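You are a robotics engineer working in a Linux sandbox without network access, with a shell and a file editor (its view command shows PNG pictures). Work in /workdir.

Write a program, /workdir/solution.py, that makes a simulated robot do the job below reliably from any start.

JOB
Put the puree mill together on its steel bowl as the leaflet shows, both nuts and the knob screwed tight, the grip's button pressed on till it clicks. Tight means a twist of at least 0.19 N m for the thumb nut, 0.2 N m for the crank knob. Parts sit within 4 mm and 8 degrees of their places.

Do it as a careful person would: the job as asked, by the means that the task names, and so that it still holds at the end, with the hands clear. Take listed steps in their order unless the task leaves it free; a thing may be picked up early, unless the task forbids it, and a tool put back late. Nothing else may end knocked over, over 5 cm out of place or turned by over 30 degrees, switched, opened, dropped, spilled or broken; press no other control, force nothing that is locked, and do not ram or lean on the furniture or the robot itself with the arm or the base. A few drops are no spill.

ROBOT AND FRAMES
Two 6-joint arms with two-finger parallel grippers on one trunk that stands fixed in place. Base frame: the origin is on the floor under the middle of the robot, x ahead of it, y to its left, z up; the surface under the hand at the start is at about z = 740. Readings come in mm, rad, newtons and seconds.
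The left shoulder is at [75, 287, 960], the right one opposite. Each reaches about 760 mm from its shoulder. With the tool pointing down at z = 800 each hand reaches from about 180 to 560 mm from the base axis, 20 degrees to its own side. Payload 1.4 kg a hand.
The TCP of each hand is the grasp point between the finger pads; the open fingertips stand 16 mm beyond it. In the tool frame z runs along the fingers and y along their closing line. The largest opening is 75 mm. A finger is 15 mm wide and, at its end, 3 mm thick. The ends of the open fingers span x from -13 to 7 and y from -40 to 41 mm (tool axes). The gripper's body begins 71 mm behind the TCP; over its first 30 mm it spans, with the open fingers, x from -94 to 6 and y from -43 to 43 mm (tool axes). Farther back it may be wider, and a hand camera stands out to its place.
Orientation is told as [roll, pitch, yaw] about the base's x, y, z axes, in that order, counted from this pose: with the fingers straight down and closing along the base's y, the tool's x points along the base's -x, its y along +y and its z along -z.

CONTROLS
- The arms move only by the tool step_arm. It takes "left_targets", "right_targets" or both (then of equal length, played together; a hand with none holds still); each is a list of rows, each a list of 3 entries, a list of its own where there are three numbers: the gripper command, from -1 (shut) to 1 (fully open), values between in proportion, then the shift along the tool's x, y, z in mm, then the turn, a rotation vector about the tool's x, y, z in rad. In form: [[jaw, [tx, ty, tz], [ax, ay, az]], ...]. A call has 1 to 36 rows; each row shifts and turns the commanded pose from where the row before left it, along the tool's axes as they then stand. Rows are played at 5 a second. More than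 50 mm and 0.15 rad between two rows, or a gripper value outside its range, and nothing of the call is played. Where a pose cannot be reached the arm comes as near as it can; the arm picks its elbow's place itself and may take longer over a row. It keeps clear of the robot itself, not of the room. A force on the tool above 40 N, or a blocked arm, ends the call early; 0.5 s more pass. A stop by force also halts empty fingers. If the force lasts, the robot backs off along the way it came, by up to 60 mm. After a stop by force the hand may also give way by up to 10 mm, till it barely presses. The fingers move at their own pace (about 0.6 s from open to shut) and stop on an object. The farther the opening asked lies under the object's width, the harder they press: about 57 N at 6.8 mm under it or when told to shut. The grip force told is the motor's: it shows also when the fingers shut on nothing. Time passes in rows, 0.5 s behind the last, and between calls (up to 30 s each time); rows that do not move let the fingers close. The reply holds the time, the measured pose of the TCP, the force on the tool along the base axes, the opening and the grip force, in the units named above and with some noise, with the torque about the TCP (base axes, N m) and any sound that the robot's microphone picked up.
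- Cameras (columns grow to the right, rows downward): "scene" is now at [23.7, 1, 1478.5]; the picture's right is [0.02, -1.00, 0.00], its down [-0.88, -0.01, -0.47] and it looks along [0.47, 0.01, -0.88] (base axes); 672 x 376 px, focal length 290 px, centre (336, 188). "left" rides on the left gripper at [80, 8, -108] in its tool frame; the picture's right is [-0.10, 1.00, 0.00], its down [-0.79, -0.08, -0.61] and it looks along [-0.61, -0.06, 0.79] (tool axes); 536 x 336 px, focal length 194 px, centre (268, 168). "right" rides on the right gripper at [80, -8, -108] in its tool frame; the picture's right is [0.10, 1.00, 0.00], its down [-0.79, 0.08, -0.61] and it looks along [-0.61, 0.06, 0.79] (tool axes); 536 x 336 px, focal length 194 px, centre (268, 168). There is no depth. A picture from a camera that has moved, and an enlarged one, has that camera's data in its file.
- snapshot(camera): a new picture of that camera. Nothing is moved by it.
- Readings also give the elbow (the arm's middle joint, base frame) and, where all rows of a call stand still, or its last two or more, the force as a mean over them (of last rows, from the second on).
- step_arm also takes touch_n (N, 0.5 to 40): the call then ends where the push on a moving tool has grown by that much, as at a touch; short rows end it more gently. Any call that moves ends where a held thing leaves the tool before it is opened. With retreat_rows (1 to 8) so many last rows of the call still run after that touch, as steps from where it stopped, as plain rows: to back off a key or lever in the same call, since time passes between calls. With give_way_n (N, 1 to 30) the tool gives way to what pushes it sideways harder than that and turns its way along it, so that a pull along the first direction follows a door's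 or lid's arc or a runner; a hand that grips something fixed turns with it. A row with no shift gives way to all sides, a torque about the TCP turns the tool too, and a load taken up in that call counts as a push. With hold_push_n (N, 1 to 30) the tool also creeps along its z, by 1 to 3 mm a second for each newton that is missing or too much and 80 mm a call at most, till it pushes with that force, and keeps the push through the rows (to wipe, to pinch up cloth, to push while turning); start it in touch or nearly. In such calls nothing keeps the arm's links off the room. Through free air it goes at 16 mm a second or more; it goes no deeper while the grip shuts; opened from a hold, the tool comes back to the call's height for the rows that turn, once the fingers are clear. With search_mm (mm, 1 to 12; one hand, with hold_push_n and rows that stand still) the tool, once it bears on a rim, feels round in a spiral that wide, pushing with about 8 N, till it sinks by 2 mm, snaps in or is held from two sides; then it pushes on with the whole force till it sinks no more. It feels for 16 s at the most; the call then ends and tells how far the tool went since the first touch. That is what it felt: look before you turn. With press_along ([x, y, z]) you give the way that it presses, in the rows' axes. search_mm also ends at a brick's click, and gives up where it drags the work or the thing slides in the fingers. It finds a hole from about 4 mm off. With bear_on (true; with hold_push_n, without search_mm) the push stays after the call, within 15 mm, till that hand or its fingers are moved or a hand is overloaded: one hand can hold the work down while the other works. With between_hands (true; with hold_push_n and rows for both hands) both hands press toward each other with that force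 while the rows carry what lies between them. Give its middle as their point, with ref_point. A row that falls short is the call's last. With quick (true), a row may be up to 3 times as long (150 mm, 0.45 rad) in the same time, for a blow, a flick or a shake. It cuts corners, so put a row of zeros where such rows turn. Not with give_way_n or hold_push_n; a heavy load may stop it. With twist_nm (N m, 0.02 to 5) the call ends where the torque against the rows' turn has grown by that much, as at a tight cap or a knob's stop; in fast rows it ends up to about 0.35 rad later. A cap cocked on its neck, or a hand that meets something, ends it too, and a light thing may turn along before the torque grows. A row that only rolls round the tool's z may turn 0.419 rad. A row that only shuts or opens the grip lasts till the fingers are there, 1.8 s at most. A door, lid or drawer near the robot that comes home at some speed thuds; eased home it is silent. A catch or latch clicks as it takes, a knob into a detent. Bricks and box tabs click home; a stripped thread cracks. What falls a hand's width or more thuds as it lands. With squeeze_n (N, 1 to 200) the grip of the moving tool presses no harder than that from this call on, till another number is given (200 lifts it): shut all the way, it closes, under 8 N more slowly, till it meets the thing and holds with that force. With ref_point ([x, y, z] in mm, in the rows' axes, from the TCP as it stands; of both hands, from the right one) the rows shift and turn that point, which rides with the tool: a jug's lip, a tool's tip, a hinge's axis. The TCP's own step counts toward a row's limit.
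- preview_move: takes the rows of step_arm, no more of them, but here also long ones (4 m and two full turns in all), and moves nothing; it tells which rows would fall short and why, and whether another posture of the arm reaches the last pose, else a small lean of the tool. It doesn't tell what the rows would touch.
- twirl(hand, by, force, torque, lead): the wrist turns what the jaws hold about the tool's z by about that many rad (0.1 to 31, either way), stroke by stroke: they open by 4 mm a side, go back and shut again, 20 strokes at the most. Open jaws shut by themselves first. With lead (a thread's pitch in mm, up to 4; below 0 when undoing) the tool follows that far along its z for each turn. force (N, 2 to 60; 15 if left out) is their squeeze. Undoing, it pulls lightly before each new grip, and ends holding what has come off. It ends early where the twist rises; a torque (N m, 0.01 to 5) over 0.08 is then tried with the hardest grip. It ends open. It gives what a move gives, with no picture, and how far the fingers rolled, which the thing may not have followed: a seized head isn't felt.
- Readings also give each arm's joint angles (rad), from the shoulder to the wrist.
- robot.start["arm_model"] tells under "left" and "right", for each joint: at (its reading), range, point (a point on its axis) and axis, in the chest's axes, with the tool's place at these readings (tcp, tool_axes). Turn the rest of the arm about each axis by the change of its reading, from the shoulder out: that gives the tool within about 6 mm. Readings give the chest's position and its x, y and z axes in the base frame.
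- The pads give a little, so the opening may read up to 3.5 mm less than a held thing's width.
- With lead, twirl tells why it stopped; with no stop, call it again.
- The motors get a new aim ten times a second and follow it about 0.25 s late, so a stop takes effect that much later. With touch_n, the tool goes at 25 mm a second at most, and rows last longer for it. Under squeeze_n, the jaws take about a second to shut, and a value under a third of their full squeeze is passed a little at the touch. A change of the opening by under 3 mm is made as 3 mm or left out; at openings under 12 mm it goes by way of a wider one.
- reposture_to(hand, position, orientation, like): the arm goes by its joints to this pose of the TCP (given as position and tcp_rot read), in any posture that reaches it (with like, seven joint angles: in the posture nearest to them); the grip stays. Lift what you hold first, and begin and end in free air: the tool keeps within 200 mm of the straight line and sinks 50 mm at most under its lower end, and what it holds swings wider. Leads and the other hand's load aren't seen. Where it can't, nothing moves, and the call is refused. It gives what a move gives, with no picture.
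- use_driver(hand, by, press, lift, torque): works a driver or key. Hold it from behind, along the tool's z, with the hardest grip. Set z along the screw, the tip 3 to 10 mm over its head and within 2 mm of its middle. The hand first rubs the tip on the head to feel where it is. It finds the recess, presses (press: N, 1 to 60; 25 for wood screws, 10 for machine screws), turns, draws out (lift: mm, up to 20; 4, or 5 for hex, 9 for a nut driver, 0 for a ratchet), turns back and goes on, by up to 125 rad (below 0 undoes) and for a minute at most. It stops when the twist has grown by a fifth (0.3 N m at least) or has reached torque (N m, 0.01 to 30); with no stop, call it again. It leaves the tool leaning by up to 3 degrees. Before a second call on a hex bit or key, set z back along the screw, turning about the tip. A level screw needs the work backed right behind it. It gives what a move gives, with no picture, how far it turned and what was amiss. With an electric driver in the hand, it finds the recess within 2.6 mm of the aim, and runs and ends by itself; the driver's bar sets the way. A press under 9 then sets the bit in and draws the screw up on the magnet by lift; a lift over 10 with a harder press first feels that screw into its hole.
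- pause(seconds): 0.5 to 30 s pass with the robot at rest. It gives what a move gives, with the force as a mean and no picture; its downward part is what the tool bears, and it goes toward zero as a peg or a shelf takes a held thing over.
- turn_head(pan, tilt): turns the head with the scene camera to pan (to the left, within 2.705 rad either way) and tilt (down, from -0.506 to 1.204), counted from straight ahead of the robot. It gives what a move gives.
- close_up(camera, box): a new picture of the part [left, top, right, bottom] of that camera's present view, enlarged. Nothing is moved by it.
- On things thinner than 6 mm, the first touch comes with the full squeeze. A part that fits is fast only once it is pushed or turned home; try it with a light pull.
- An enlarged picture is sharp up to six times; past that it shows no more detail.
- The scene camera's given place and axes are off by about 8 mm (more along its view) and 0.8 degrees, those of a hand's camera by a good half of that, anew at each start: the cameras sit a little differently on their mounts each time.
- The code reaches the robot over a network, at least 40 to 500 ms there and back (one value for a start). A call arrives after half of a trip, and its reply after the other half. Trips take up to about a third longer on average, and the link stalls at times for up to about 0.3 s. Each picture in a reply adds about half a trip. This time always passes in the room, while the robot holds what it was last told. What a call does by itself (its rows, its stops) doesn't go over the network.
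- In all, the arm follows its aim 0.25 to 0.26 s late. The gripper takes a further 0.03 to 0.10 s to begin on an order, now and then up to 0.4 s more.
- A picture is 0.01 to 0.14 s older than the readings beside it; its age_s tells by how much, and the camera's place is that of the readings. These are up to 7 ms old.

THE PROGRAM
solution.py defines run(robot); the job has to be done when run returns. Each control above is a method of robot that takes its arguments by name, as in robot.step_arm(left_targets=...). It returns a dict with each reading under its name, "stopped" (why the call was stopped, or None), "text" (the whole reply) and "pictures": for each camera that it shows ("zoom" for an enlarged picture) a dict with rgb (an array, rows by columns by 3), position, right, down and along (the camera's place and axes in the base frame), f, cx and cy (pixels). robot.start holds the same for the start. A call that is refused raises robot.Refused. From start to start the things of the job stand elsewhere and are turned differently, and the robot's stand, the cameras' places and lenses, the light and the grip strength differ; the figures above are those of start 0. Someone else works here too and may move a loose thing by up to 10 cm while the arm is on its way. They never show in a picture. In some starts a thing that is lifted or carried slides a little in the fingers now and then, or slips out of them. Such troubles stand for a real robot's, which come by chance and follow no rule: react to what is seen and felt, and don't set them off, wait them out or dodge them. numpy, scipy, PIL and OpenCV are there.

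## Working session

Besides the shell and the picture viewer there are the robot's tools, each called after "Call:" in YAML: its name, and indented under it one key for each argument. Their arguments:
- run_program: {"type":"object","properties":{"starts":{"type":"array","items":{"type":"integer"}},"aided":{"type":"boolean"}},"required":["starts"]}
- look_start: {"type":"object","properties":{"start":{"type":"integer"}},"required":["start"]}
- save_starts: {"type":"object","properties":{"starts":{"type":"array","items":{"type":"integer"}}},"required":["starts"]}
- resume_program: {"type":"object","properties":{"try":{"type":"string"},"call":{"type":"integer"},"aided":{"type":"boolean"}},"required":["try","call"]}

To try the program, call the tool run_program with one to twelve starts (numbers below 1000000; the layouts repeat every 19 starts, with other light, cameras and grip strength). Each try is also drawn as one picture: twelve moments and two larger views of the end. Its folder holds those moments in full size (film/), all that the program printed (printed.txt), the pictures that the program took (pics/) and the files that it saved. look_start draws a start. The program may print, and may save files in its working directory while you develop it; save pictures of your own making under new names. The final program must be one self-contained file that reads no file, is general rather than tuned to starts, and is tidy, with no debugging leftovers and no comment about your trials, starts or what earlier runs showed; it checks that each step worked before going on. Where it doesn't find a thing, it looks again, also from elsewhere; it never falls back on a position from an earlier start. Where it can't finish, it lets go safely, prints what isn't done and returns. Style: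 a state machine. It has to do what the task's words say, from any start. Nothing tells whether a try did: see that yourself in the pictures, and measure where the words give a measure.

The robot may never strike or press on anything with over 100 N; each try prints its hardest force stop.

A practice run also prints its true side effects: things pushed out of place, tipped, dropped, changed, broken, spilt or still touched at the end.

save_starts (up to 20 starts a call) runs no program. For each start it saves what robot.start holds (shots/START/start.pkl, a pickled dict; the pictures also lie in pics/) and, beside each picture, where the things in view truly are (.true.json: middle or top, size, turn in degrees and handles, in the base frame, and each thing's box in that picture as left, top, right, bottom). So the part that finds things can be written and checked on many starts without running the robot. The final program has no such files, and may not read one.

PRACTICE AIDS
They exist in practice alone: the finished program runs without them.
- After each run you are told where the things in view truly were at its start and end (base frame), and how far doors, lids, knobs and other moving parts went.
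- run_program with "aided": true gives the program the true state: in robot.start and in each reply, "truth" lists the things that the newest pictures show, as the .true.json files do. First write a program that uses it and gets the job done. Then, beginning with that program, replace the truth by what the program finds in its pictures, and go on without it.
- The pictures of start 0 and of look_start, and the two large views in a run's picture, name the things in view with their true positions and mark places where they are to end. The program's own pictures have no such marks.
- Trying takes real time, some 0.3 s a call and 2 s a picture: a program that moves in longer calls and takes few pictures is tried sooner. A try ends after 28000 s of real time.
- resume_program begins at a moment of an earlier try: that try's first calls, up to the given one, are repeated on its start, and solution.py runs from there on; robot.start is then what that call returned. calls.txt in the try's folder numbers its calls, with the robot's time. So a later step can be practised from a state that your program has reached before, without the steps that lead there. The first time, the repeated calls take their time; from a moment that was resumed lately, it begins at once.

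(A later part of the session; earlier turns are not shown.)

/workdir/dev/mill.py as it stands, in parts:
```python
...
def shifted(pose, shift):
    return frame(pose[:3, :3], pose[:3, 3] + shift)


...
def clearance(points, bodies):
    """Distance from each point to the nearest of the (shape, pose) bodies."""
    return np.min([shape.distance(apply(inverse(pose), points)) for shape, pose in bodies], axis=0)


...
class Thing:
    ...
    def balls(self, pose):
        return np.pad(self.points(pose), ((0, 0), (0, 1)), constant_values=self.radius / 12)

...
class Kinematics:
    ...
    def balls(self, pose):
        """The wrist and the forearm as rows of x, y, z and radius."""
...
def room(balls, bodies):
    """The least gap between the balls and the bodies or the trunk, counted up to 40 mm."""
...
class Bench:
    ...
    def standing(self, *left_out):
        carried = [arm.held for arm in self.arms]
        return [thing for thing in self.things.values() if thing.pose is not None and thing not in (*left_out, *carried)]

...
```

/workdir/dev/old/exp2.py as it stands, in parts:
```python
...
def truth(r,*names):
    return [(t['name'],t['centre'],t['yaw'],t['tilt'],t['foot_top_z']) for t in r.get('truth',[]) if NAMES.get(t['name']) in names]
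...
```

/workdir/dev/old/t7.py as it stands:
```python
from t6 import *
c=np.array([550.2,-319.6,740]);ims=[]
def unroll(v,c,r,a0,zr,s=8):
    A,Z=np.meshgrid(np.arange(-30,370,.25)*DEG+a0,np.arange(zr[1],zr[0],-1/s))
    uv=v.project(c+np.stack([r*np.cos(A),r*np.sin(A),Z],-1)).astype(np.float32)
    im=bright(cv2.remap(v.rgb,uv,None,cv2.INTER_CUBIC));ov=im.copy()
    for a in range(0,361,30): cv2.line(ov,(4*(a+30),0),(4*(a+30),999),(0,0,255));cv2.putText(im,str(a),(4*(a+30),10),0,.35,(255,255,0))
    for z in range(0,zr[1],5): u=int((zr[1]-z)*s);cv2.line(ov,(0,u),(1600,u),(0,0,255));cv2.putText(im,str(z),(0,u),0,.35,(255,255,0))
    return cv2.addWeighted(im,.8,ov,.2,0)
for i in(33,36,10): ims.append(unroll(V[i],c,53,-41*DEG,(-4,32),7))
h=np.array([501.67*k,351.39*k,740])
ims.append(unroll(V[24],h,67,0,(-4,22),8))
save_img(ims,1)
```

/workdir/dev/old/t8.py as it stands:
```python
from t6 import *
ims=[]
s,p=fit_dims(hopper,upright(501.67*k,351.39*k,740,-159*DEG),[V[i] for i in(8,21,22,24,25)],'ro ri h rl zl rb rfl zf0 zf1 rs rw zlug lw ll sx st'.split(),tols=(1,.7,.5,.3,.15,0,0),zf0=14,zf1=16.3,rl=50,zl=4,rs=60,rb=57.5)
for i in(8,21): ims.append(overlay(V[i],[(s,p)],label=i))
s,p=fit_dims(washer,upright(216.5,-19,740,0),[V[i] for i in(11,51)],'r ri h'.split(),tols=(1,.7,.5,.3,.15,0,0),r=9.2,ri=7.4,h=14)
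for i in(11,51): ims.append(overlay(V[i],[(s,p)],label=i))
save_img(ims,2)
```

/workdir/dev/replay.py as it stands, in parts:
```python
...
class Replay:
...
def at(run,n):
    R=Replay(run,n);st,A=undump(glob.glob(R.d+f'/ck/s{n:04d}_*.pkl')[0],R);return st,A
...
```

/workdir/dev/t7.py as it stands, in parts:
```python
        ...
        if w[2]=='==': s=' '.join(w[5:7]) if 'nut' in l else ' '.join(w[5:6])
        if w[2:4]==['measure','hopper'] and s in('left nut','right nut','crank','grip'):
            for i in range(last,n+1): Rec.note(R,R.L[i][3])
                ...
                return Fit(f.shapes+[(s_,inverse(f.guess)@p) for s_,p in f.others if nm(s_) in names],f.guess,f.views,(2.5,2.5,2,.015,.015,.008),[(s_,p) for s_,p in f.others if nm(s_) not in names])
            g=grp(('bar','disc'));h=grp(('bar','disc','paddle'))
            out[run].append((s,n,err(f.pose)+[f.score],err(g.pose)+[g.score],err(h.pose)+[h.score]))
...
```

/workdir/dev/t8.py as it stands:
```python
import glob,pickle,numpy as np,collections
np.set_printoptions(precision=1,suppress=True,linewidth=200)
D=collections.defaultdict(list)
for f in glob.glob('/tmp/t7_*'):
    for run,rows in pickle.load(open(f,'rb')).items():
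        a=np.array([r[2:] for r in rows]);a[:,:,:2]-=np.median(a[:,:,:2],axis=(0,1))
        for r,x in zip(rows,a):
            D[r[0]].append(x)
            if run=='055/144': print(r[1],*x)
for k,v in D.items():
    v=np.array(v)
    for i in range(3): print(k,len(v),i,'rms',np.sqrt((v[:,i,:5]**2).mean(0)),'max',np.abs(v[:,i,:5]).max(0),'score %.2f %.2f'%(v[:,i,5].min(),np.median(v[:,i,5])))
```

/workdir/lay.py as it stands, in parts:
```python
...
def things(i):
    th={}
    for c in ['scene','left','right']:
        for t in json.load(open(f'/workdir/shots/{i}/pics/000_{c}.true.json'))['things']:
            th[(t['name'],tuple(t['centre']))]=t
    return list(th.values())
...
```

```bash
cd /workdir/dev; cat > t4.py <<'E'
from replay import *
for run,ns in (('054/140',(48,50)),('055/140',(71,73))):
  R=Replay(run,1)
  for n in ns:
    _,nm,k,r=R.L[n]
    print(n,r['right_position'],r['right_tcp_rot'],r['right_ft_force'])
R=Replay('055/140',53)
for k,v in R.truth.items(): print(k,[t['centre'] for t in v],end='; ')
st,A=at('055/140',54);arm=A.bench.arms[1];p=shifted(arm.pose,-9.4*UP);B=arm.balls(p,34)
print()
for t in A.bench.standing(): print(t.name,round(room(B,[t.body]),1),end='; ')
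print('trunk',room(B,[]),np.min(clearance(B[:,:3],[A.bench.things['bowl'].body])-B[:,3]),arm.mount[:3,3])
E
python3 t4.py; sed -i "s/g=grp(('bar','disc'));h=grp(('bar','disc','paddle'))/g=grp(('bar','paddle'));h=grp(list(STACK)[2:list(STACK).index(s)])/; s/s in('left nut','right nut','crank','grip')/s in('left nut','right nut','crank','grip','knob','button')/" t7.py; rm -f /tmp/t7_*; (timeout 560 python3 t7.py 055/144 055/143 054/133 054/135 053/118 & timeout 560 python3 t7.py 055/140 054/134 053/119 053/122 053/123; wait); python3 t8.py | tail -18
```

```text
48 [273.9, -82.5, 760.7] [-0.009, -0.054, 0.616] [-0.7, -0.4, 0.1]
50 [273.9, -82.5, 760.7] [-0.009, -0.054, 0.614] [-1.6, -0.8, 0.4]
71 [273.4, -79.8, 760.5] [-0.042, -0.038, 1.508] [0.4, 0.3, -0.1]
73 [273.3, -79.6, 760.5] [-0.042, -0.038, 1.508] [-0.1, -0.3, 0.0]
bowl [[429.0, -68.0, 777.0]]; hopper [[451.0, 195.0, 782.0]]; disc [[458.0, -195.0, 757.0]]; paddle [[222.0, -382.0, 788.0]]; spring [[274.0, -93.0, 747.0]]; collar [[374.0, -398.0, 743.0]]; bar [[260.0, 219.0, 757.0]]; crank [[217.0, -196.0, 767.0]]; grip [[459.0, -316.0, 757.0]]; nut [[208.0, 89.0, 747.0], [331.0, -112.0, 747.0]]; knob [[277.0, -275.0, 747.0]]; button [[397.0, -299.0, 747.0]]; rest [[260.0, 219.0, 747.0]]; leaflet [[705.0, 27.0, 873.0]]; 
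leaflet 22.3; hopper 22.3; bar 22.3; rest 22.3; bowl 22.3; disc 22.3; paddle 22.3; crank 22.3; left nut 22.3; right nut 18.6; knob 22.3; collar 22.3; grip 22.3; button 22.3; spring 6.6; trunk 22.338021968828144 52.56359578863757 [  84.74   -5.76 -106.3 ]
left nut 76 0 rms [0.6 0.6 1.6 1.8 0.8] max [1.7 2.2 4.8 7.2 1.7] score 0.62 0.84
left nut 76 1 rms [0.5 0.4 0.6 0.8 0.7] max [1.7 1.  1.2 2.4 1.6] score 0.52 0.67
left nut 76 2 rms [0.5 0.4 0.8 0.8 0.7] max [1.7 1.  1.8 2.6 1.5] score 0.50 0.63
right nut 65 0 rms [0.5 0.3 0.5 0.6 1.1] max [1.9 0.9 1.3 2.3 2.6] score 0.58 0.69
right nut 65 1 rms [0.5 0.4 0.5 0.6 0.9] max [1.9 1.2 1.8 2.  2.2] score 0.58 0.67
right nut 65 2 rms [0.5 0.3 0.5 0.6 0.9] max [1.9 1.  1.8 2.  2. ] score 0.55 0.64
crank 18 0 rms [0.2 0.4 0.6 0.5 0.7] max [0.6 0.9 1.5 1.1 1.6] score 0.71 0.77
crank 18 1 rms [0.2 0.4 0.8 0.5 0.7] max [0.6 0.8 1.7 1.  1.6] score 0.54 0.70
crank 18 2 rms [0.2 0.3 0.6 0.5 0.7] max [0.6 0.8 1.3 0.8 1.4] score 0.56 0.69
knob 133 0 rms [0.3 0.3 0.7 0.6 0.7] max [1.  1.5 1.6 1.8 1.5] score 0.68 0.80
knob 133 1 rms [0.3 0.4 0.7 0.6 0.8] max [1.  1.5 1.8 1.6 1.9] score 0.49 0.67
knob 133 2 rms [0.4 0.5 0.8 1.2 1. ] max [1.  1.3 2.  3.2 2.2] score 0.44 0.55
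grip 20 0 rms [0.4 0.2 0.7 0.6 0.9] max [1.1 0.4 1.7 1.2 2.2] score 0.66 0.75
grip 20 1 rms [0.4 0.2 0.7 0.7 0.9] max [1.1 0.5 2.  1.5 2.2] score 0.57 0.66
grip 20 2 rms [0.4 0.2 0.6 0.6 0.9] max [1.1 0.4 1.2 1.3 2. ] score 0.52 0.63
button 28 0 rms [0.3 0.4 0.5 0.6 1.2] max [1.  0.9 1.6 2.  2.5] score 0.63 0.73
button 28 1 rms [0.3 0.4 0.5 0.5 0.9] max [0.9 0.9 1.7 1.2 2.1] score 0.55 0.67
button 28 2 rms [0.3 0.4 0.6 0.5 0.9] max [0.9 0.8 1.6 1.1 2.1] score 0.53 0.64
```

```bash
cd /workdir; wc -l src/*.py; cat solution.py; cat src/50_arm.py
```

```text
   136 src/10_geometry.py
   146 src/20_table.py
   126 src/30_shapes.py
   295 src/35_parts.py
   168 src/40_fit.py
   111 src/45_census.py
   316 src/50_arm.py
   345 src/60_bench.py
   283 src/70_plan.py
   280 src/80_skills.py
   347 src/90_machine.py
  2553 total
import sys; sys.path.insert(0,'/workdir/dev')
from harness import *
run=harness(most=9,stop=flaky(('spring',),('left nut',),('knob',),('grip',),('disc',)))
# ---------------------------------------------------------------- the arms

class Kinematics:
    """Closed-form joint angles of an arm, from the model that the robot gives."""

    STIFFNESS = np.array([80, 80, 80, 11.5, 15, 10]) * 1e3

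    def __init__(self, model, chest):
        points, axes = np.array(model["point"]) + chest, np.array(model["axis"])
        tool = frame(np.array(model["tool_axes"]).T, np.array(model["tcp"]) + chest)
        self.limits = np.array(model["range"])[[0, 1, 3, 4, 5, 6]]
        self.base = points[0] * (1, 1, 0)
        wrist = points[6] + axes[6] * ((points[5] - points[6]) @ axes[6])
        self.wrist_in_tool = apply(inverse(tool), wrist)
        outward = np.cross(axes[1], UP)
        chain = [complex((p - self.base) @ outward, p[2]) for p in (points[1], points[3], points[4], wrist)]
        self.shoulder = chain[0]
        self.lengths = np.abs(np.diff(chain))
        self.signs = np.sign([axes[0, 2], -1, -1, -1, axes[5] @ outward, axes[6] @ tool[:3, 2]])
        self.zero = np.zeros(6)
        self.zero = np.array(model["at"])[[0, 1, 3, 4, 5, 6]] - self.solve(tool)[0]

    def solve(self, pose):
        """Joint angles, points on the joints' axes and those axes; None where the arm is too short."""
        wrist = apply(pose, self.wrist_in_tool)
        azimuth = bearing(wrist - self.base)
        outward, across = heading(azimuth), heading(azimuth + np.pi / 2)
        along = pose[:3, 2]
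        pitch = np.arctan2(along @ outward, -along[2]) - np.pi / 2
        upper, fore, neck = self.lengths
        knuckle = complex((wrist - self.base) @ outward, wrist[2]) - neck * np.exp(1j * pitch)
        line = knuckle - self.shoulder
        cosine = (abs(line) ** 2 + upper ** 2 - fore ** 2) / (2 * abs(line) * upper)
        if abs(cosine) >= 1:
            return None
        raised = np.angle(line) + np.arccos(cosine)
        elbow = self.shoulder + upper * np.exp(1j * raised)
        slope = np.angle(knuckle - elbow)
        swing_axis = unit(np.cross(along, across))
        roll = np.arctan2(-pose[:3, 1] @ swing_axis, pose[:3, 0] @ swing_axis)
        angles = [azimuth, raised, slope - raised, pitch - slope, np.arcsin(along @ across), wrapped(roll + np.pi)]
        points = [self.base + outward * p.real + UP * p.imag for p in (self.shoulder, elbow, knuckle)]
        return (self.zero + self.signs * angles, np.array([self.base, *points, wrist, wrist]),
                np.array([UP, across, across, across, swing_axis, along]))

    def joint_axes(self, pose):
        """Points on the joints' axes and those axes, at the pose or as near to it as the arm gets."""
        while (solved := self.solve(pose)) is None:
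            pose = shifted(pose, 0.05 * (self.base + (300, 0, 900) - pose[:3, 3]))
        return solved[1:]

    def give(self, pose, point, load):
        """The change of the pose as the soft joints bend under a load that pulls down at the point."""
        points, axes = self.joint_axes(pose)
        bends = -load * np.cross(axes, point - points)[:, 2] / self.STIFFNESS
        return bends @ np.hstack([np.cross(axes, pose[:3, 3] - points), axes])

    def roll(self, pose):
        """How far the hand is turned from looking straight away from the shoulder."""
        return wrapped(yaw_of(pose[:3, :3] @ TOOL_DOWN) - bearing(pose[:3, 3] - self.base))

    def to_polar(self, pose):
        """The pose as numbers that can be blended without winding the wrist up."""
        offset, level = pose[:3, 3] - self.base, pose[:3, :3] @ TOOL_DOWN
        return np.r_[norm(offset[:2]), bearing(offset), offset[2], self.roll(pose), rotvec_of(turn(-UP * yaw_of(level)) @ level)]

    def from_polar(self, polar):
        radius, azimuth, z, roll, *tilt = polar
        return frame(turn(UP * (azimuth + roll)) @ turn(tilt) @ TOOL_DOWN, self.base + radius * heading(azimuth) + z * UP)

    def sweep(self, start, end):
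        """Poses about 20 mm apart on an arc round the shoulder."""
        first, last = self.to_polar(start), self.to_polar(end)
        count = int(norm((last - first) * (1, max(first[0], last[0]), 1, 120, 120, 120, 0)) / 20) + 1
        return [self.from_polar(polar) for polar in np.linspace(first, last, count + 1)[1:]]

    def balls(self, pose):
        """The wrist and the forearm as rows of x, y, z and radius."""
        solved = self.solve(pose)
        if solved is None:
            return np.array([[*apply(pose, self.wrist_in_tool), 90]])
        (_, _, elbow, knuckle, wrist, _), axes = solved[1:]
        outward = axes[4] * np.sign(axes[4] @ (np.cross(axes[1], UP) + UP))
        centres = [*np.linspace(elbow, knuckle, 6), wrist, wrist + 55 * outward]
        return np.column_stack([centres, (90, 90, 70, 50, 45, 45, 45, 45)])

    def slack(self, pose):
        """How far the joints stay from their limits, and the camera from the arm; below 0 the pose is out of reach."""
        solved = self.solve(pose)
        if solved is None:
            return -1.0
        angles, (_, shoulder, elbow, knuckle, _, _), _ = solved
        stretch = self.lengths[:2].sum() - norm(knuckle - shoulder)
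        camera, upper = apply(pose, CAMERA_AT) - shoulder, (elbow - shoulder) / self.lengths[0]
        camera_gap = norm(camera - max(camera @ upper, 0) * upper) - 64
        return min(*(angles - self.limits[:, 0]), *(self.limits[:, 1] - angles), (stretch - 6) / 60, camera_gap / 80)


class PoseError:
    """Learns how the hand's true pose differs from the pose that its motors read."""

    NOISE = np.array([1.0, 1.0, 1.0, 0.004, 0.004, 0.004])

    def __init__(self, kinematics):
        self.kinematics = kinematics
        self.samples = []
        self.weights = None

    def basis(self, read):
        """Columns: the change of pose that each likely cause would bring, at its likely size."""
        points, axes = self.kinematics.joint_axes(read)
        none, columns = np.zeros(3), []
        for sweep, axis in zip(np.cross(axes, read[:3, 3] - points), axes):
            columns += [0.015 * np.r_[sweep, axis], 0.04 * np.r_[none, axis], 3e-5 * sweep[2] * np.r_[sweep, axis]]
        for axis in (*np.eye(3), *read[:3, :3].T, axes[1], np.cross(axes[1], UP), axes[4]):
            columns += [np.r_[4 * axis, none], np.r_[none, 0.004 * axis]]
        for axis in axes[3:5]:
            columns.append(np.r_[2 * np.cross(axis, read[:3, 0]), none])
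        return np.array(columns).T

    def learn(self, read, true):
        self.samples = [s for s in self.samples if self.nearness(s[0], read) < 0.95]
        self.samples.append((read, self.basis(read), change_between(read, true)))
        rows = np.vstack([basis / self.NOISE[:, None] for _, basis, _ in self.samples])
        values = np.concatenate([error / self.NOISE for _, _, error in self.samples])
        self.weights = np.linalg.solve(rows.T @ rows + np.eye(rows.shape[1]), rows.T @ values)

    @staticmethod
    def nearness(one, other):
        change = change_between(one, other)
        return np.exp(-(norm(change[:3]) / 200) ** 2 - (norm(change[3:]) / 1.0) ** 2)

    def at(self, read):
        if not self.samples:
            return np.zeros(6)
        last, basis, error = self.samples[-1]
        return self.basis(read) @ self.weights + self.nearness(last, read) * (error - basis @ self.weights)

    def true_pose(self, read):
        return nudged(read, self.at(read))

    def read_pose(self, true):
        read = true
        for _ in range(3):
            read = nudged(true, -self.at(read))
        return read


def tremble(row):
    return heading(1.5 * row) + 1.3 * np.sin(1.5 * row + 1) * UP


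class Arm:
    """One arm with its gripper and camera, moved by true poses.

    reply holds the robot's last readings, for both arms.  held is the part in the fingers and hold its pose in the
    tool's frame; brace is the width of the grip by which the hand steadies the mill, if it does.
    """

    def __init__(self, robot, side, reply):
        self.robot, self.side, self.reply = robot, side, reply
        self.kinematics = Kinematics(robot.start["arm_model"][side], robot.start["chest position"])
        self.error = PoseError(self.kinematics)
        self.command = self.read
        self.opening = FULL_OPENING
        self.sag = np.zeros(6)
        self.held = self.hold = self.brace = None
        self.load = 0.0
        self.mount = inverse(self.read) @ View(robot.start["pictures"][side]).told_pose
        self.park_pose = tool_pose((120, 530 * SIDES[side], 1000), 70 * DEG * SIDES[side])

    def reading(self, name):
        return np.array(self.reply[f"{self.side}_{name}"])

    @property
    def read(self):
        rotation = Rotation.from_euler("xyz", self.reading("tcp_rot")).as_matrix()
        return frame(rotation @ TOOL_DOWN, self.reading("position"))

    @property
    def pose(self):
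        return self.error.true_pose(self.read)

    @property
    def idle(self):
        return not (self.held or self.brace)

    @property
    def parked(self):
        return norm((self.pose - self.park_pose)[:3, 3]) < 50

    @property
    def bodies(self):
        pose = self.pose
        return [(PALM, pose)] + [(shape, pose @ place) for shape, place in fingers_at(self.reading("gripper_width"))]

    def balls(self, pose, opening):
        hand = hand_balls(int(np.ceil(opening)))
        return np.vstack([np.column_stack([apply(pose, hand[:, :3]), hand[:, 3]]), self.kinematics.balls(pose)])

    def loaded_balls(self, pose):
        balls = [self.balls(pose, max(self.opening, self.reading("gripper_width")))]
        if self.held:
            balls.append(self.held.balls(pose @ self.hold))
        return np.vstack(balls)

    def height_over(self, seat):
        return (self.pose @ self.hold - seat)[2, 3]

    def droop(self, pose):
        return self.kinematics.give(pose, (pose @ self.hold)[:3, 3], self.load) if self.load else np.zeros(6)

    def slack(self, pose):
        return self.kinematics.slack(nudged(pose, -self.error.at(pose) - self.droop(pose)))

    def within_reach(self, pose):
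        """The pose, drawn in and leant toward the shoulder as far as it has to be."""
        inward = unit((self.kinematics.base - pose[:3, 3]) * (1, 1, 0))
        poses = (nudged(pose, steps * np.r_[8 * inward, 2 * DEG * np.cross(UP, inward)]) for steps in range(25))
        return next((nearer for nearer in poses if self.slack(nearer) > 0.05), pose)

    def command_for(self, pose):
        return nudged(self.error.read_pose(pose), -self.sag - self.droop(pose))

    def rows_through(self, commands, pace, spin):
        """Rows, as finely as the robot reads them, that lead through the commands; and the command after each row."""
        rows, poses, last = [], [], self.command
        jaw = float(np.clip(2 * self.opening / FULL_OPENING - 1, -1, 1))
        for start, end in zip([last, *commands], commands):
            change = change_between(start, end)
            count = max(1, np.ceil(norm(change[:3]) / pace), np.ceil(norm(change[3:]) / spin))
            for share in np.arange(1, count + 1) / count:
                step = inverse(last) @ nudged(start, share * change)
                shift, rotvec = np.round(step[:3, 3], 1), np.round(rotvec_of(step[:3, :3]), 4)
                last = last @ frame(turn(rotvec), shift)
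                rows.append([jaw, shift.tolist(), rotvec.tolist()])
                poses.append(last)
        return rows, poses

    def play(self, commands, pace=40.0, spin=0.13, shut_from=None, **options):
        """Leads the commanded pose through the given ones; returns whether a twist that was asked for stopped it."""
        rows, poses = self.rows_through(commands, pace, spin)
        for row in rows[shut_from:] if shut_from else ():
            row[0], self.opening = -1.0, 0.0
        while rows:
            reply = self.robot.step_arm(**{f"{self.side}_targets": rows[:36]}, **options)
            self.reply.clear()
            self.reply.update(reply)
            self.command, rows, poses, stopped = poses[:36][-1], rows[36:], poses[36:], self.reply["stopped"]
            if stopped or "out of reach" in self.reply["text"]:
                miss = self.lag
                self.start_afresh()
                if stopped and "twist_nm" in options:
                    return True
                if stopped or norm(miss[:3]) > 22 or norm(miss[3:]) > 0.25:
                    raise Setback(f"the {self.side} arm stopped: {stopped or 'out of reach'}")
                rows, poses = self.rows_through(poses, pace, spin)
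        return False

    @property
    def lag(self):
        """How far the hand is from its command, beyond what is expected."""
        return change_between(self.command, self.read) - self.droop(self.read) - self.sag

    def start_afresh(self):
        """After a stop, and on letting go under strain, the robot takes the measured pose as its command."""
        self.command, self.sag = self.read, np.zeros(6)

    def set_jaws(self, opening):
        letting_go, self.opening = opening > self.opening and self.reading("gripper_force") > 8, opening
        self.play([self.command])
        if letting_go and norm(self.lag[:3]) > 6:
            self.start_afresh()

    def grips(self, width):
        return abs(self.reading("gripper_width") + 1 - width) < 2.5 and self.reading("gripper_force") > 8

    def move(self, *poses, **options):
        return self.play([self.command_for(pose) for pose in poses], **options)

    def shake_to(self, *poses, **options):
        """Ends a move with a fading tremble, which frees the joints from their friction."""
        commands = [self.command_for(pose) for pose in poses]
        self.play(commands + [shifted(commands[-1], (4 - row / 4) * tremble(row)) for row in range(17)], **options)
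        self.sag = self.sag + self.lag * np.interp(norm(self.lag[:3]), (2.5, 7), (0.55, 0.9))

    def look(self, table):
        """A picture from the hand; where it shows enough table, the hand's true pose is learnt."""
        if (key := f"{self.side}_view") not in self.reply:
            view = self.reply[key] = View(self.robot.snapshot(camera=self.side)["pictures"][self.side], self.pose @ self.mount)
            view.matched = (self.error.samples and table.locate(view, 14)) or table.locate(view, 60)
            if view.matched:
                self.error.learn(self.read, view.pose @ inverse(self.mount))
        return self.reply[key]

    def find_fingers(self, wide):
        """Corrects the camera's place on the hand by where it sees the fingers."""
        fingers = fingers_at(self.reading("gripper_width"))
        rough = Fit(fingers, wide.pose @ inverse(self.mount), [wide], (7, 5, 8, 0, 0, 0))
        tips = np.vstack([apply(rough.pose @ place, shape.points[shape.points[:, 2] > -15]) for shape, place in fingers])
        fine = Fit(fingers, rough.pose, [close_up(self.robot, self.side, wide, tips), wide], (2, 2, 2, 0.003, 0.003, 0.003))
        trace("fingers", self.side, change_between(self.mount, inverse(fine.pose) @ wide.pose), fine.score)
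        if fine.score > 0.6:
            self.mount = inverse(fine.pose) @ wide.pose


def close_up(robot, camera, wide, points, border=6.0):
    """An enlarged picture of the part of a wide view that holds the points."""
    pixels = wide.project(points)
    low, high = pixels.min(axis=0) - border, pixels.max(axis=0) + border
    size = np.ceil(wide.size * np.clip(np.max((high - low) / wide.size), 1 / 6, 0.9))
    corner = np.clip(np.round((low + high - size) / 2), 0, wide.size - size)
    box = [int(v) for v in (*corner, *(corner + size))]
    return View(robot.close_up(camera=camera, box=box)["pictures"]["zoom"], wide.pose)
```

```bash
cd /workdir; cat src/60_bench.py
```

```text
# ---------------------------------------------------------------- the bench: what is where, and how to get there

CRUISE_Z = TABLE_Z + 135


def room(balls, bodies):
    """The least gap between the balls and the bodies or the trunk, counted up to 40 mm."""
    centres, radii = balls[:, :3], balls[:, 3]
    gap = 40.0
    for shape, pose in (*bodies, TRUNK):
        near = norm(centres - pose[:3, 3]) - radii < shape.reach + gap
        if near.any():
            gap = min(gap, np.min(clearance(centres[near], [(shape, pose)]) - radii[near]))
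    return gap


def gap_between(balls, others):
    return np.min(cdist(balls[:, :3], others[:, :3]) - balls[:, 3:] - others[:, 3])


class Bench:
    """The robot's picture of the table and the things on it."""

    def __init__(self, robot):
        self.robot = robot
        reply = dict(robot.start)
        self.arms = [Arm(robot, side, reply) for side in SIDES]
        self.things = make_things()
        self.parts = [self.things[name] for name in STACK]
        self.scene = self.tiles = self.table = self.top = None
        self.bad_spots = []

    def other(self, arm):
        return self.arms[arm is self.arms[0]]

    def standing(self, *left_out):
        carried = [arm.held for arm in self.arms]
        return [thing for thing in self.things.values() if thing.pose is not None and thing not in (*left_out, *carried)]

    def bodies(self, *left_out):
        return [thing.body for thing in self.standing(*left_out)]

    @property
    def mill(self):
        return [part for part in self.parts if part.mounted]

    @property
    def missing(self):
        return [part for part in self.parts if part.pose is None]

    @property
    def braced(self):
        return any(arm.brace for arm in self.arms)

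    @property
    def next_part(self):
        return next((part for part in self.parts if not part.mounted), None)

    # ------------------------------------------------------------ calibration

    def picture_scene(self):
        picture = self.robot.snapshot(camera="scene")["pictures"]["scene"]
        self.scene = View(picture, self.scene and self.scene.pose)
        self.tiles = [close_up(self.robot, "scene", self.scene,
                               [(x + dx, y + dy, TABLE_Z) for dx in (0, 300) for dy in (0, 460)], border=2)
                      for x in (150, 450) for y in (-690, -230, 230)]

    def map_table(self):
        """Maps the table from the scene camera and levels that map by pictures from the hands, which it returns."""
        for arm in self.arms:
            arm.move(tool_pose((260, 400 * SIDES[arm.side], 1000)), arm.park_pose)
        self.robot.turn_head(pan=0.0, tilt=1.05)
        self.picture_scene()
        self.table = TableMap(self.tiles)
        sights = []
        for arm in self.arms:
            for y, yaw in ((420, 10 * DEG), (200, -20 * DEG)):
                arm.move(tool_pose((380, y * SIDES[arm.side], 930), yaw * SIDES[arm.side]))
                view = arm.look(self.table)
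                arm.find_fingers(view)
                if view.matched:
                    sights.append((arm, arm.read, view, self.scene.project(view.matched[1])))
            arm.move(tool_pose((260, 400 * SIDES[arm.side], 1000)))
        if not sights:
            raise Setback("the hands' cameras don't recognise the table")

        def misses(x):
            scene_pose = nudged(self.scene.pose, np.r_[0, 0, 0, x[:2], 0])
            return np.concatenate([(view.project(self.scene.on_level(pixels, pose=scene_pose), nudged(view.pose, change))
                                    - view.matched[0]).ravel()
                                   for (_, _, view, pixels), change in zip(sights, x[2:].reshape(-1, 6))])

        x = least_squares(misses, np.zeros(2 + 6 * len(sights)), x_scale="jac").x
        for (_, _, view, _), change in zip(sights, x[2:].reshape(-1, 6)):
            view.pose = nudged(view.pose, change)
        for view in (*self.tiles, self.scene):
            view.pose = nudged(view.pose, np.r_[0, 0, 0, x[:2], 0])
        return sights

    def adjust_map(self, sights):
        """Scales the map by the sizes of the large parts and shifts it to agree with the arms' readings."""
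        overview = Overview(self.scene, self.tiles)
        large = [self.things[name] for name in ("leaflet", "hopper", "bar", "bowl", "disc")]
        self.take_stock(overview, large)
        fits = [self.fit(part, overview.views_of(part.points()), (8, 8, 12, 0, 0, 0.01))
                for part in large[1:] if part.pose is not None]
        for thing in self.things.values():
            thing.pose = None
        if len(fits) < 2:
            raise Setback("the mill's large parts are not in view")
        shrink = np.median([fit.change[2] for fit in fits]) / (self.scene.pose[2, 3] - TABLE_Z)
        foot = np.r_[self.scene.pose[:2, 3], TABLE_Z]
        offset = np.mean([read - view.pose @ inverse(arm.mount) for arm, read, view, _ in sights], axis=0)[:3, 3]
        for view in (self.scene, *self.tiles, *(view for _, _, view, _ in sights)):
            view.pose = shifted(view.pose, shrink * (foot - view.pose[:3, 3]) + offset * (1, 1, 0))
        self.table = TableMap(self.tiles)
        for arm in self.arms:
            arm.error = PoseError(arm.kinematics)
        for arm, read, view, _ in sights:
            arm.error.learn(read, view.pose @ inverse(arm.mount))

    # ------------------------------------------------------------ finding

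    def take_stock(self, overview, things):
        """Finds the things anew; one that is hidden from this camera stays where it was last seen."""
        former = {thing: thing.pose for thing in things}
        for body in (TRUNK, *self.bodies(*things)):
            overview.account_for(*body)
        for thing in things:
            thing.pose = self.find_bar(overview) if thing.name == "bar" else overview.find(thing)
            if thing.pose is None and former[thing] is not None and overview.hides(thing, former[thing]):
                thing.pose = former[thing]
            if thing.pose is not None:
                overview.account_for(*thing.body)
        left, right = self.things["left nut"], self.things["right nut"]
        if all(nut.pose is not None and not (nut.mounted or nut.perched) for nut in (left, right)):
            right.pose, left.pose = sorted((left.pose, right.pose), key=lambda pose: pose[1, 3])

    def find_bar(self, overview):
        """The bar lies on its rest at first, and later maybe on the table."""
        bar, rest = self.things["bar"], self.things["rest"]
        pose = overview.find(bar, TABLE_Z + REST_HEIGHT)
        if pose is not None and rest.pose is None:
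            rest.pose = shifted(pose, -REST_HEIGHT * UP)
            overview.account_for(*rest.body)
        return pose if pose is not None and clearance([pose[:3, 3]], [rest.body])[0] < 20 else overview.find(bar)

    def survey(self):
        """Finds all that lies on the table in the last pictures of the scene."""
        overview = Overview(self.scene, self.tiles)
        self.top = overview.top
        if len(self.mill) > 1:
            self.find_mill(overview)
        else:
            self.things["bowl"].mounted = False
        self.take_stock(overview, [thing for thing in self.things.values() if thing.name != "rest"
                                   and (not (thing.mounted or thing.perched) if thing in self.parts else thing.pose is None)])

    def look_past_holder(self):
        """Seeks the missing parts in the last pictures of the scene, while a hand steadies the mill."""
        overview = Overview(self.scene, self.tiles)
        for arm in self.arms:
            if arm.brace:
                overview.overlook(arm.balls(arm.pose, arm.brace))
        self.take_stock(overview, self.missing)

    def look_round(self, arm, azimuth):
        """Seeks the missing parts with a hand's camera; a find counts if a close-up bears it out."""
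        lost, polar = self.missing, (400, azimuth * SIDES[arm.side], 990, -0.4 * SIDES[arm.side], 0, -15 * DEG, 0)
        self.travel(arm, arm.within_reach(arm.kinematics.from_polar(polar)))
        view = arm.look(self.table)
        self.take_stock(Overview(view, [view]), lost)
        for part in lost:
            if part.pose is not None and not self.measure(part, self.close_ups([arm], part.points()), (5, 5, 0, 0, 0, 0.1)):
                part.pose = None

    def fit_mill(self, views, spread):
        base = self.mill[0].pose
        return Fit([(part.shape, inverse(base) @ part.pose) for part in self.mill], base, views, spread,
                   self.in_the_way(*self.mill))

    def find_mill(self, overview):
        points = np.vstack([part.points() for part in self.mill])
        for views, reach, swing in ((overview.views_of(points), 6, 0.05), (overview.tiles, 55, 0.25)):
            fit = self.fit_mill(views, (reach, reach, 0, 0, 0, swing))
            if self.mill[0].matches(fit):
                self.place(self.mill[0], fit.pose)
                return

    # ------------------------------------------------------------ measuring

    def close_ups(self, arms, points):
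        """Enlarged views of the points; a camera that doesn't find its own place counts only if no other does."""
        views = {arm.side: arm.look(self.table) for arm in arms}
        sides = [side for side in views if views[side].matched] or views
        return [close_up(self.robot, side, views[side], points, border=9) for side in sides]

    def in_the_way(self, *left_out):
        bodies = self.bodies(*left_out)
        for arm in self.arms:
            bodies += arm.bodies
            if arm.held and arm.held not in left_out:
                bodies.append((arm.held.shape, arm.pose @ arm.hold))
        return bodies

    def fit(self, part, views, spread):
        spread = np.multiply(spread, (1, 1, 1, 1, 1, part.period > 0))
        return Fit([(part.shape, np.eye(4))], part.pose, views, spread, self.in_the_way(part))

    def measure(self, part, views, *spreads):
        """Corrects the part's pose, trying the wider spreads if the match is poor; returns whether it was seen."""
        fit = best_fit(lambda spread: self.fit(part, views, spread), spreads, 0.5 if part.colour == "steel" else 0.6)
        if not part.matches(fit):
            return False
        self.place(part, fit.pose)
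        return True

    def carries(self, part, other):
        return other is part or (other.host is not None and self.carries(part, self.things[other.host]))

    def place(self, part, pose):
        """Notes where the part is.  In the mill, what it carries goes with it, and the hopper drags its bowl along."""
        motion, slide = pose @ inverse(part.pose), (pose - part.pose)[:3, 3] * (1, 1, 0) * (part.host == "bowl")
        for other in self.parts:
            if part.mounted and (other.mounted or other.perched):
                other.pose = motion @ other.pose if self.carries(part, other) else shifted(other.pose, slide)
        part.pose = pose

    def measure_pin(self, views):
        """Shifts the crank to where its pin shows in the grip's bore; returns whether the grip was seen."""
        crank, grip = self.things["crank"], self.things["grip"]
        if not self.measure(grip, views, (2, 2, 0, 0, 0, 0), (7, 7, 0, 0, 0, 0)):
            return False
        pin = pin_shape(42), frame(position=-grip.place[2] * UP)
        fit = Fit([pin], grip.pose, views, (0.7, 0.7, 0, 0, 0, 0), self.in_the_way(crank))
        crank.pose = (fit.pose if crank.matches(fit) else grip.pose) @ inverse(frame(position=grip.place))
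        return True

    def measure_hold(self, arm, views):
        """Corrects how the held part lies between the fingers; returns whether it was seen."""
        part, pads = arm.held, frame(position=(0, 0, 10))
        shapes, others = [(part.shape, inverse(pads) @ arm.hold)], self.in_the_way(part)
        tip = 0.012 if part.name == "spring" else 0.05
        swivel = 0.04 if part.name in ("hopper", "crank", "paddle") else 0.012
        fit = best_fit(lambda spread: Fit(shapes, arm.pose @ pads, views, spread, others),
                       [(2.2, 0.7, 2.2, 0.012, tip, swivel), (6, 1, 6, 0.015, 3 * tip, 2 * swivel)], 0.45)
        if part.matches(fit):
            arm.hold = inverse(arm.pose) @ fit.pose @ inverse(pads) @ arm.hold
        return part.matches(fit)

    def locate_hand(self, arm):
        """Learns the hand's true pose from the table or, where it sees too little of that, from the mill."""
        view = arm.look(self.table)
        if not view.matched and len(self.mill) > 1:
            fit = self.fit_mill([view], (4, 4, 4, 0, 0, 0))
            if fit.seen > 200 and fit.score > 0.3:
                arm.error.learn(arm.read, fit.guess @ inverse(fit.pose) @ arm.pose)

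    # ------------------------------------------------------------ moving

    def room_on_the_way(self, arm, pose):
        balls, other = arm.loaded_balls(pose), self.other(arm)
        return min(room(balls, self.bodies()), gap_between(balls, other.balls(other.read, other.opening)) - 10,
                   np.min(balls[:, 2] - balls[:, 3]) - TABLE_Z)

    def route(self, arm, goal, spare=16):
        """Poses that lead up, over and down to the goal with room to spare, or None."""
        start, kinematics = arm.pose, arm.kinematics
        ends = [(pose[:2, 3], min(self.room_on_the_way(arm, pose) - 2, 3)) for pose in (start, goal)]

        def through(*corners):
            return [pose for a, b in zip(corners, corners[1:]) if not np.allclose(a, b) for pose in kinematics.sweep(a, b)]

        def free(*corners):
            return all(self.room_on_the_way(arm, pose) > min(spare, *(gap + 0.3 * max(norm(pose[:2, 3] - end) - 5, 0)
                                                                    for end, gap in ends))
                       and arm.slack(pose) > 0 for pose in through(*corners)[::-1])

        def climbs(pose, level):
            tops = (shifted(pose, rise * UP) for rise in np.arange(level - pose[2, 3], 0, -10))
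            top = next((top for top in tops if arm.slack(top) > 0.05), pose)
            radius, azimuth, _, *turned = kinematics.to_polar(pose)
            for back, swerve in ((0, 0), (90, 0), (180, 0), (40, 0.2), (40, -0.2), (-90, 0)):
                polar = (max(radius - back, 125), azimuth + swerve, level, *turned)
                corners = (pose, top, arm.within_reach(kinematics.from_polar(polar)))
                if free(*corners):
                    yield corners

        if (min(start[2, 3], goal[2, 3]) > CRUISE_Z or norm(start[:2, 3] - goal[:2, 3]) < 30) and free(start, goal):
            return through(start, goal)[::-2][::-1] or [goal]
        for level in max(start[2, 3], goal[2, 3], CRUISE_Z) + np.arange(0, 220, 35):
            ups, downs = [], []
            for up, down in itertools.zip_longest(climbs(start, level), climbs(goal, level)):
                ups, downs = ups + [up] * bool(up), downs + [down] * bool(down)
                if ups and downs and free(ups[-1][-1], downs[-1][-1]):
                    return through(*ups[-1], *downs[-1][::-1])[::-2][::-1]
        return None

    def make_way(self, arm, *poses):
        """Parks the other arm if it is idle and near any of these poses."""
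        other = self.other(arm)
        if other.idle and any(gap_between(arm.loaded_balls(pose), other.loaded_balls(other.pose)) < 15 for pose in poses):
            self.park(other)

    def travel(self, arm, goal, shake=False):
        self.make_way(arm, goal)
        if not (poses := self.route(arm, goal)):
            self.withdraw(self.other(arm))
            poses = self.route(arm, goal) or self.route(arm, goal, spare=2)
        if not poses:
            raise Impasse(f"the {arm.side} arm finds no free way")
        (arm.shake_to if shake else arm.move)(*poses, pace=45)

    def withdraw(self, arm, spare=16):
        if arm.idle and not arm.parked and (poses := self.route(arm, arm.park_pose, spare)):
            arm.move(*poses, pace=45)

    def park(self, arm):
        """Brings the arm out of the way; if the other one hems it in, that goes first."""
        for spare, one in itertools.product((16, 2), (arm, self.other(arm), arm)):
            if not arm.parked:
                self.withdraw(one, spare)
        if not arm.parked:
            raise Impasse(f"the {arm.side} arm cannot get out of the way")

    def settle(self, arm, goal, tolerance):
        """Brings the hand to a goal close by, as judged by its camera."""
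        sag = arm.sag
        for attempt in range(3):
            arm.shake_to(goal, pace=12)
            if norm((arm.sag - sag)[:3]) > 10:
                arm.sag = sag
                arm.move(backed(arm.pose, 10), pace=8)
                raise Setback(f"something blocks the {arm.side} hand")
            self.locate_hand(arm)
            miss = change_between(goal, arm.pose)
            trace("settle", miss)
            if norm(miss * (1, 1, 0.5, 40, 40, 40)) < tolerance + 0.7 * attempt:
                return


def trace(*words):
    print(*words)
```

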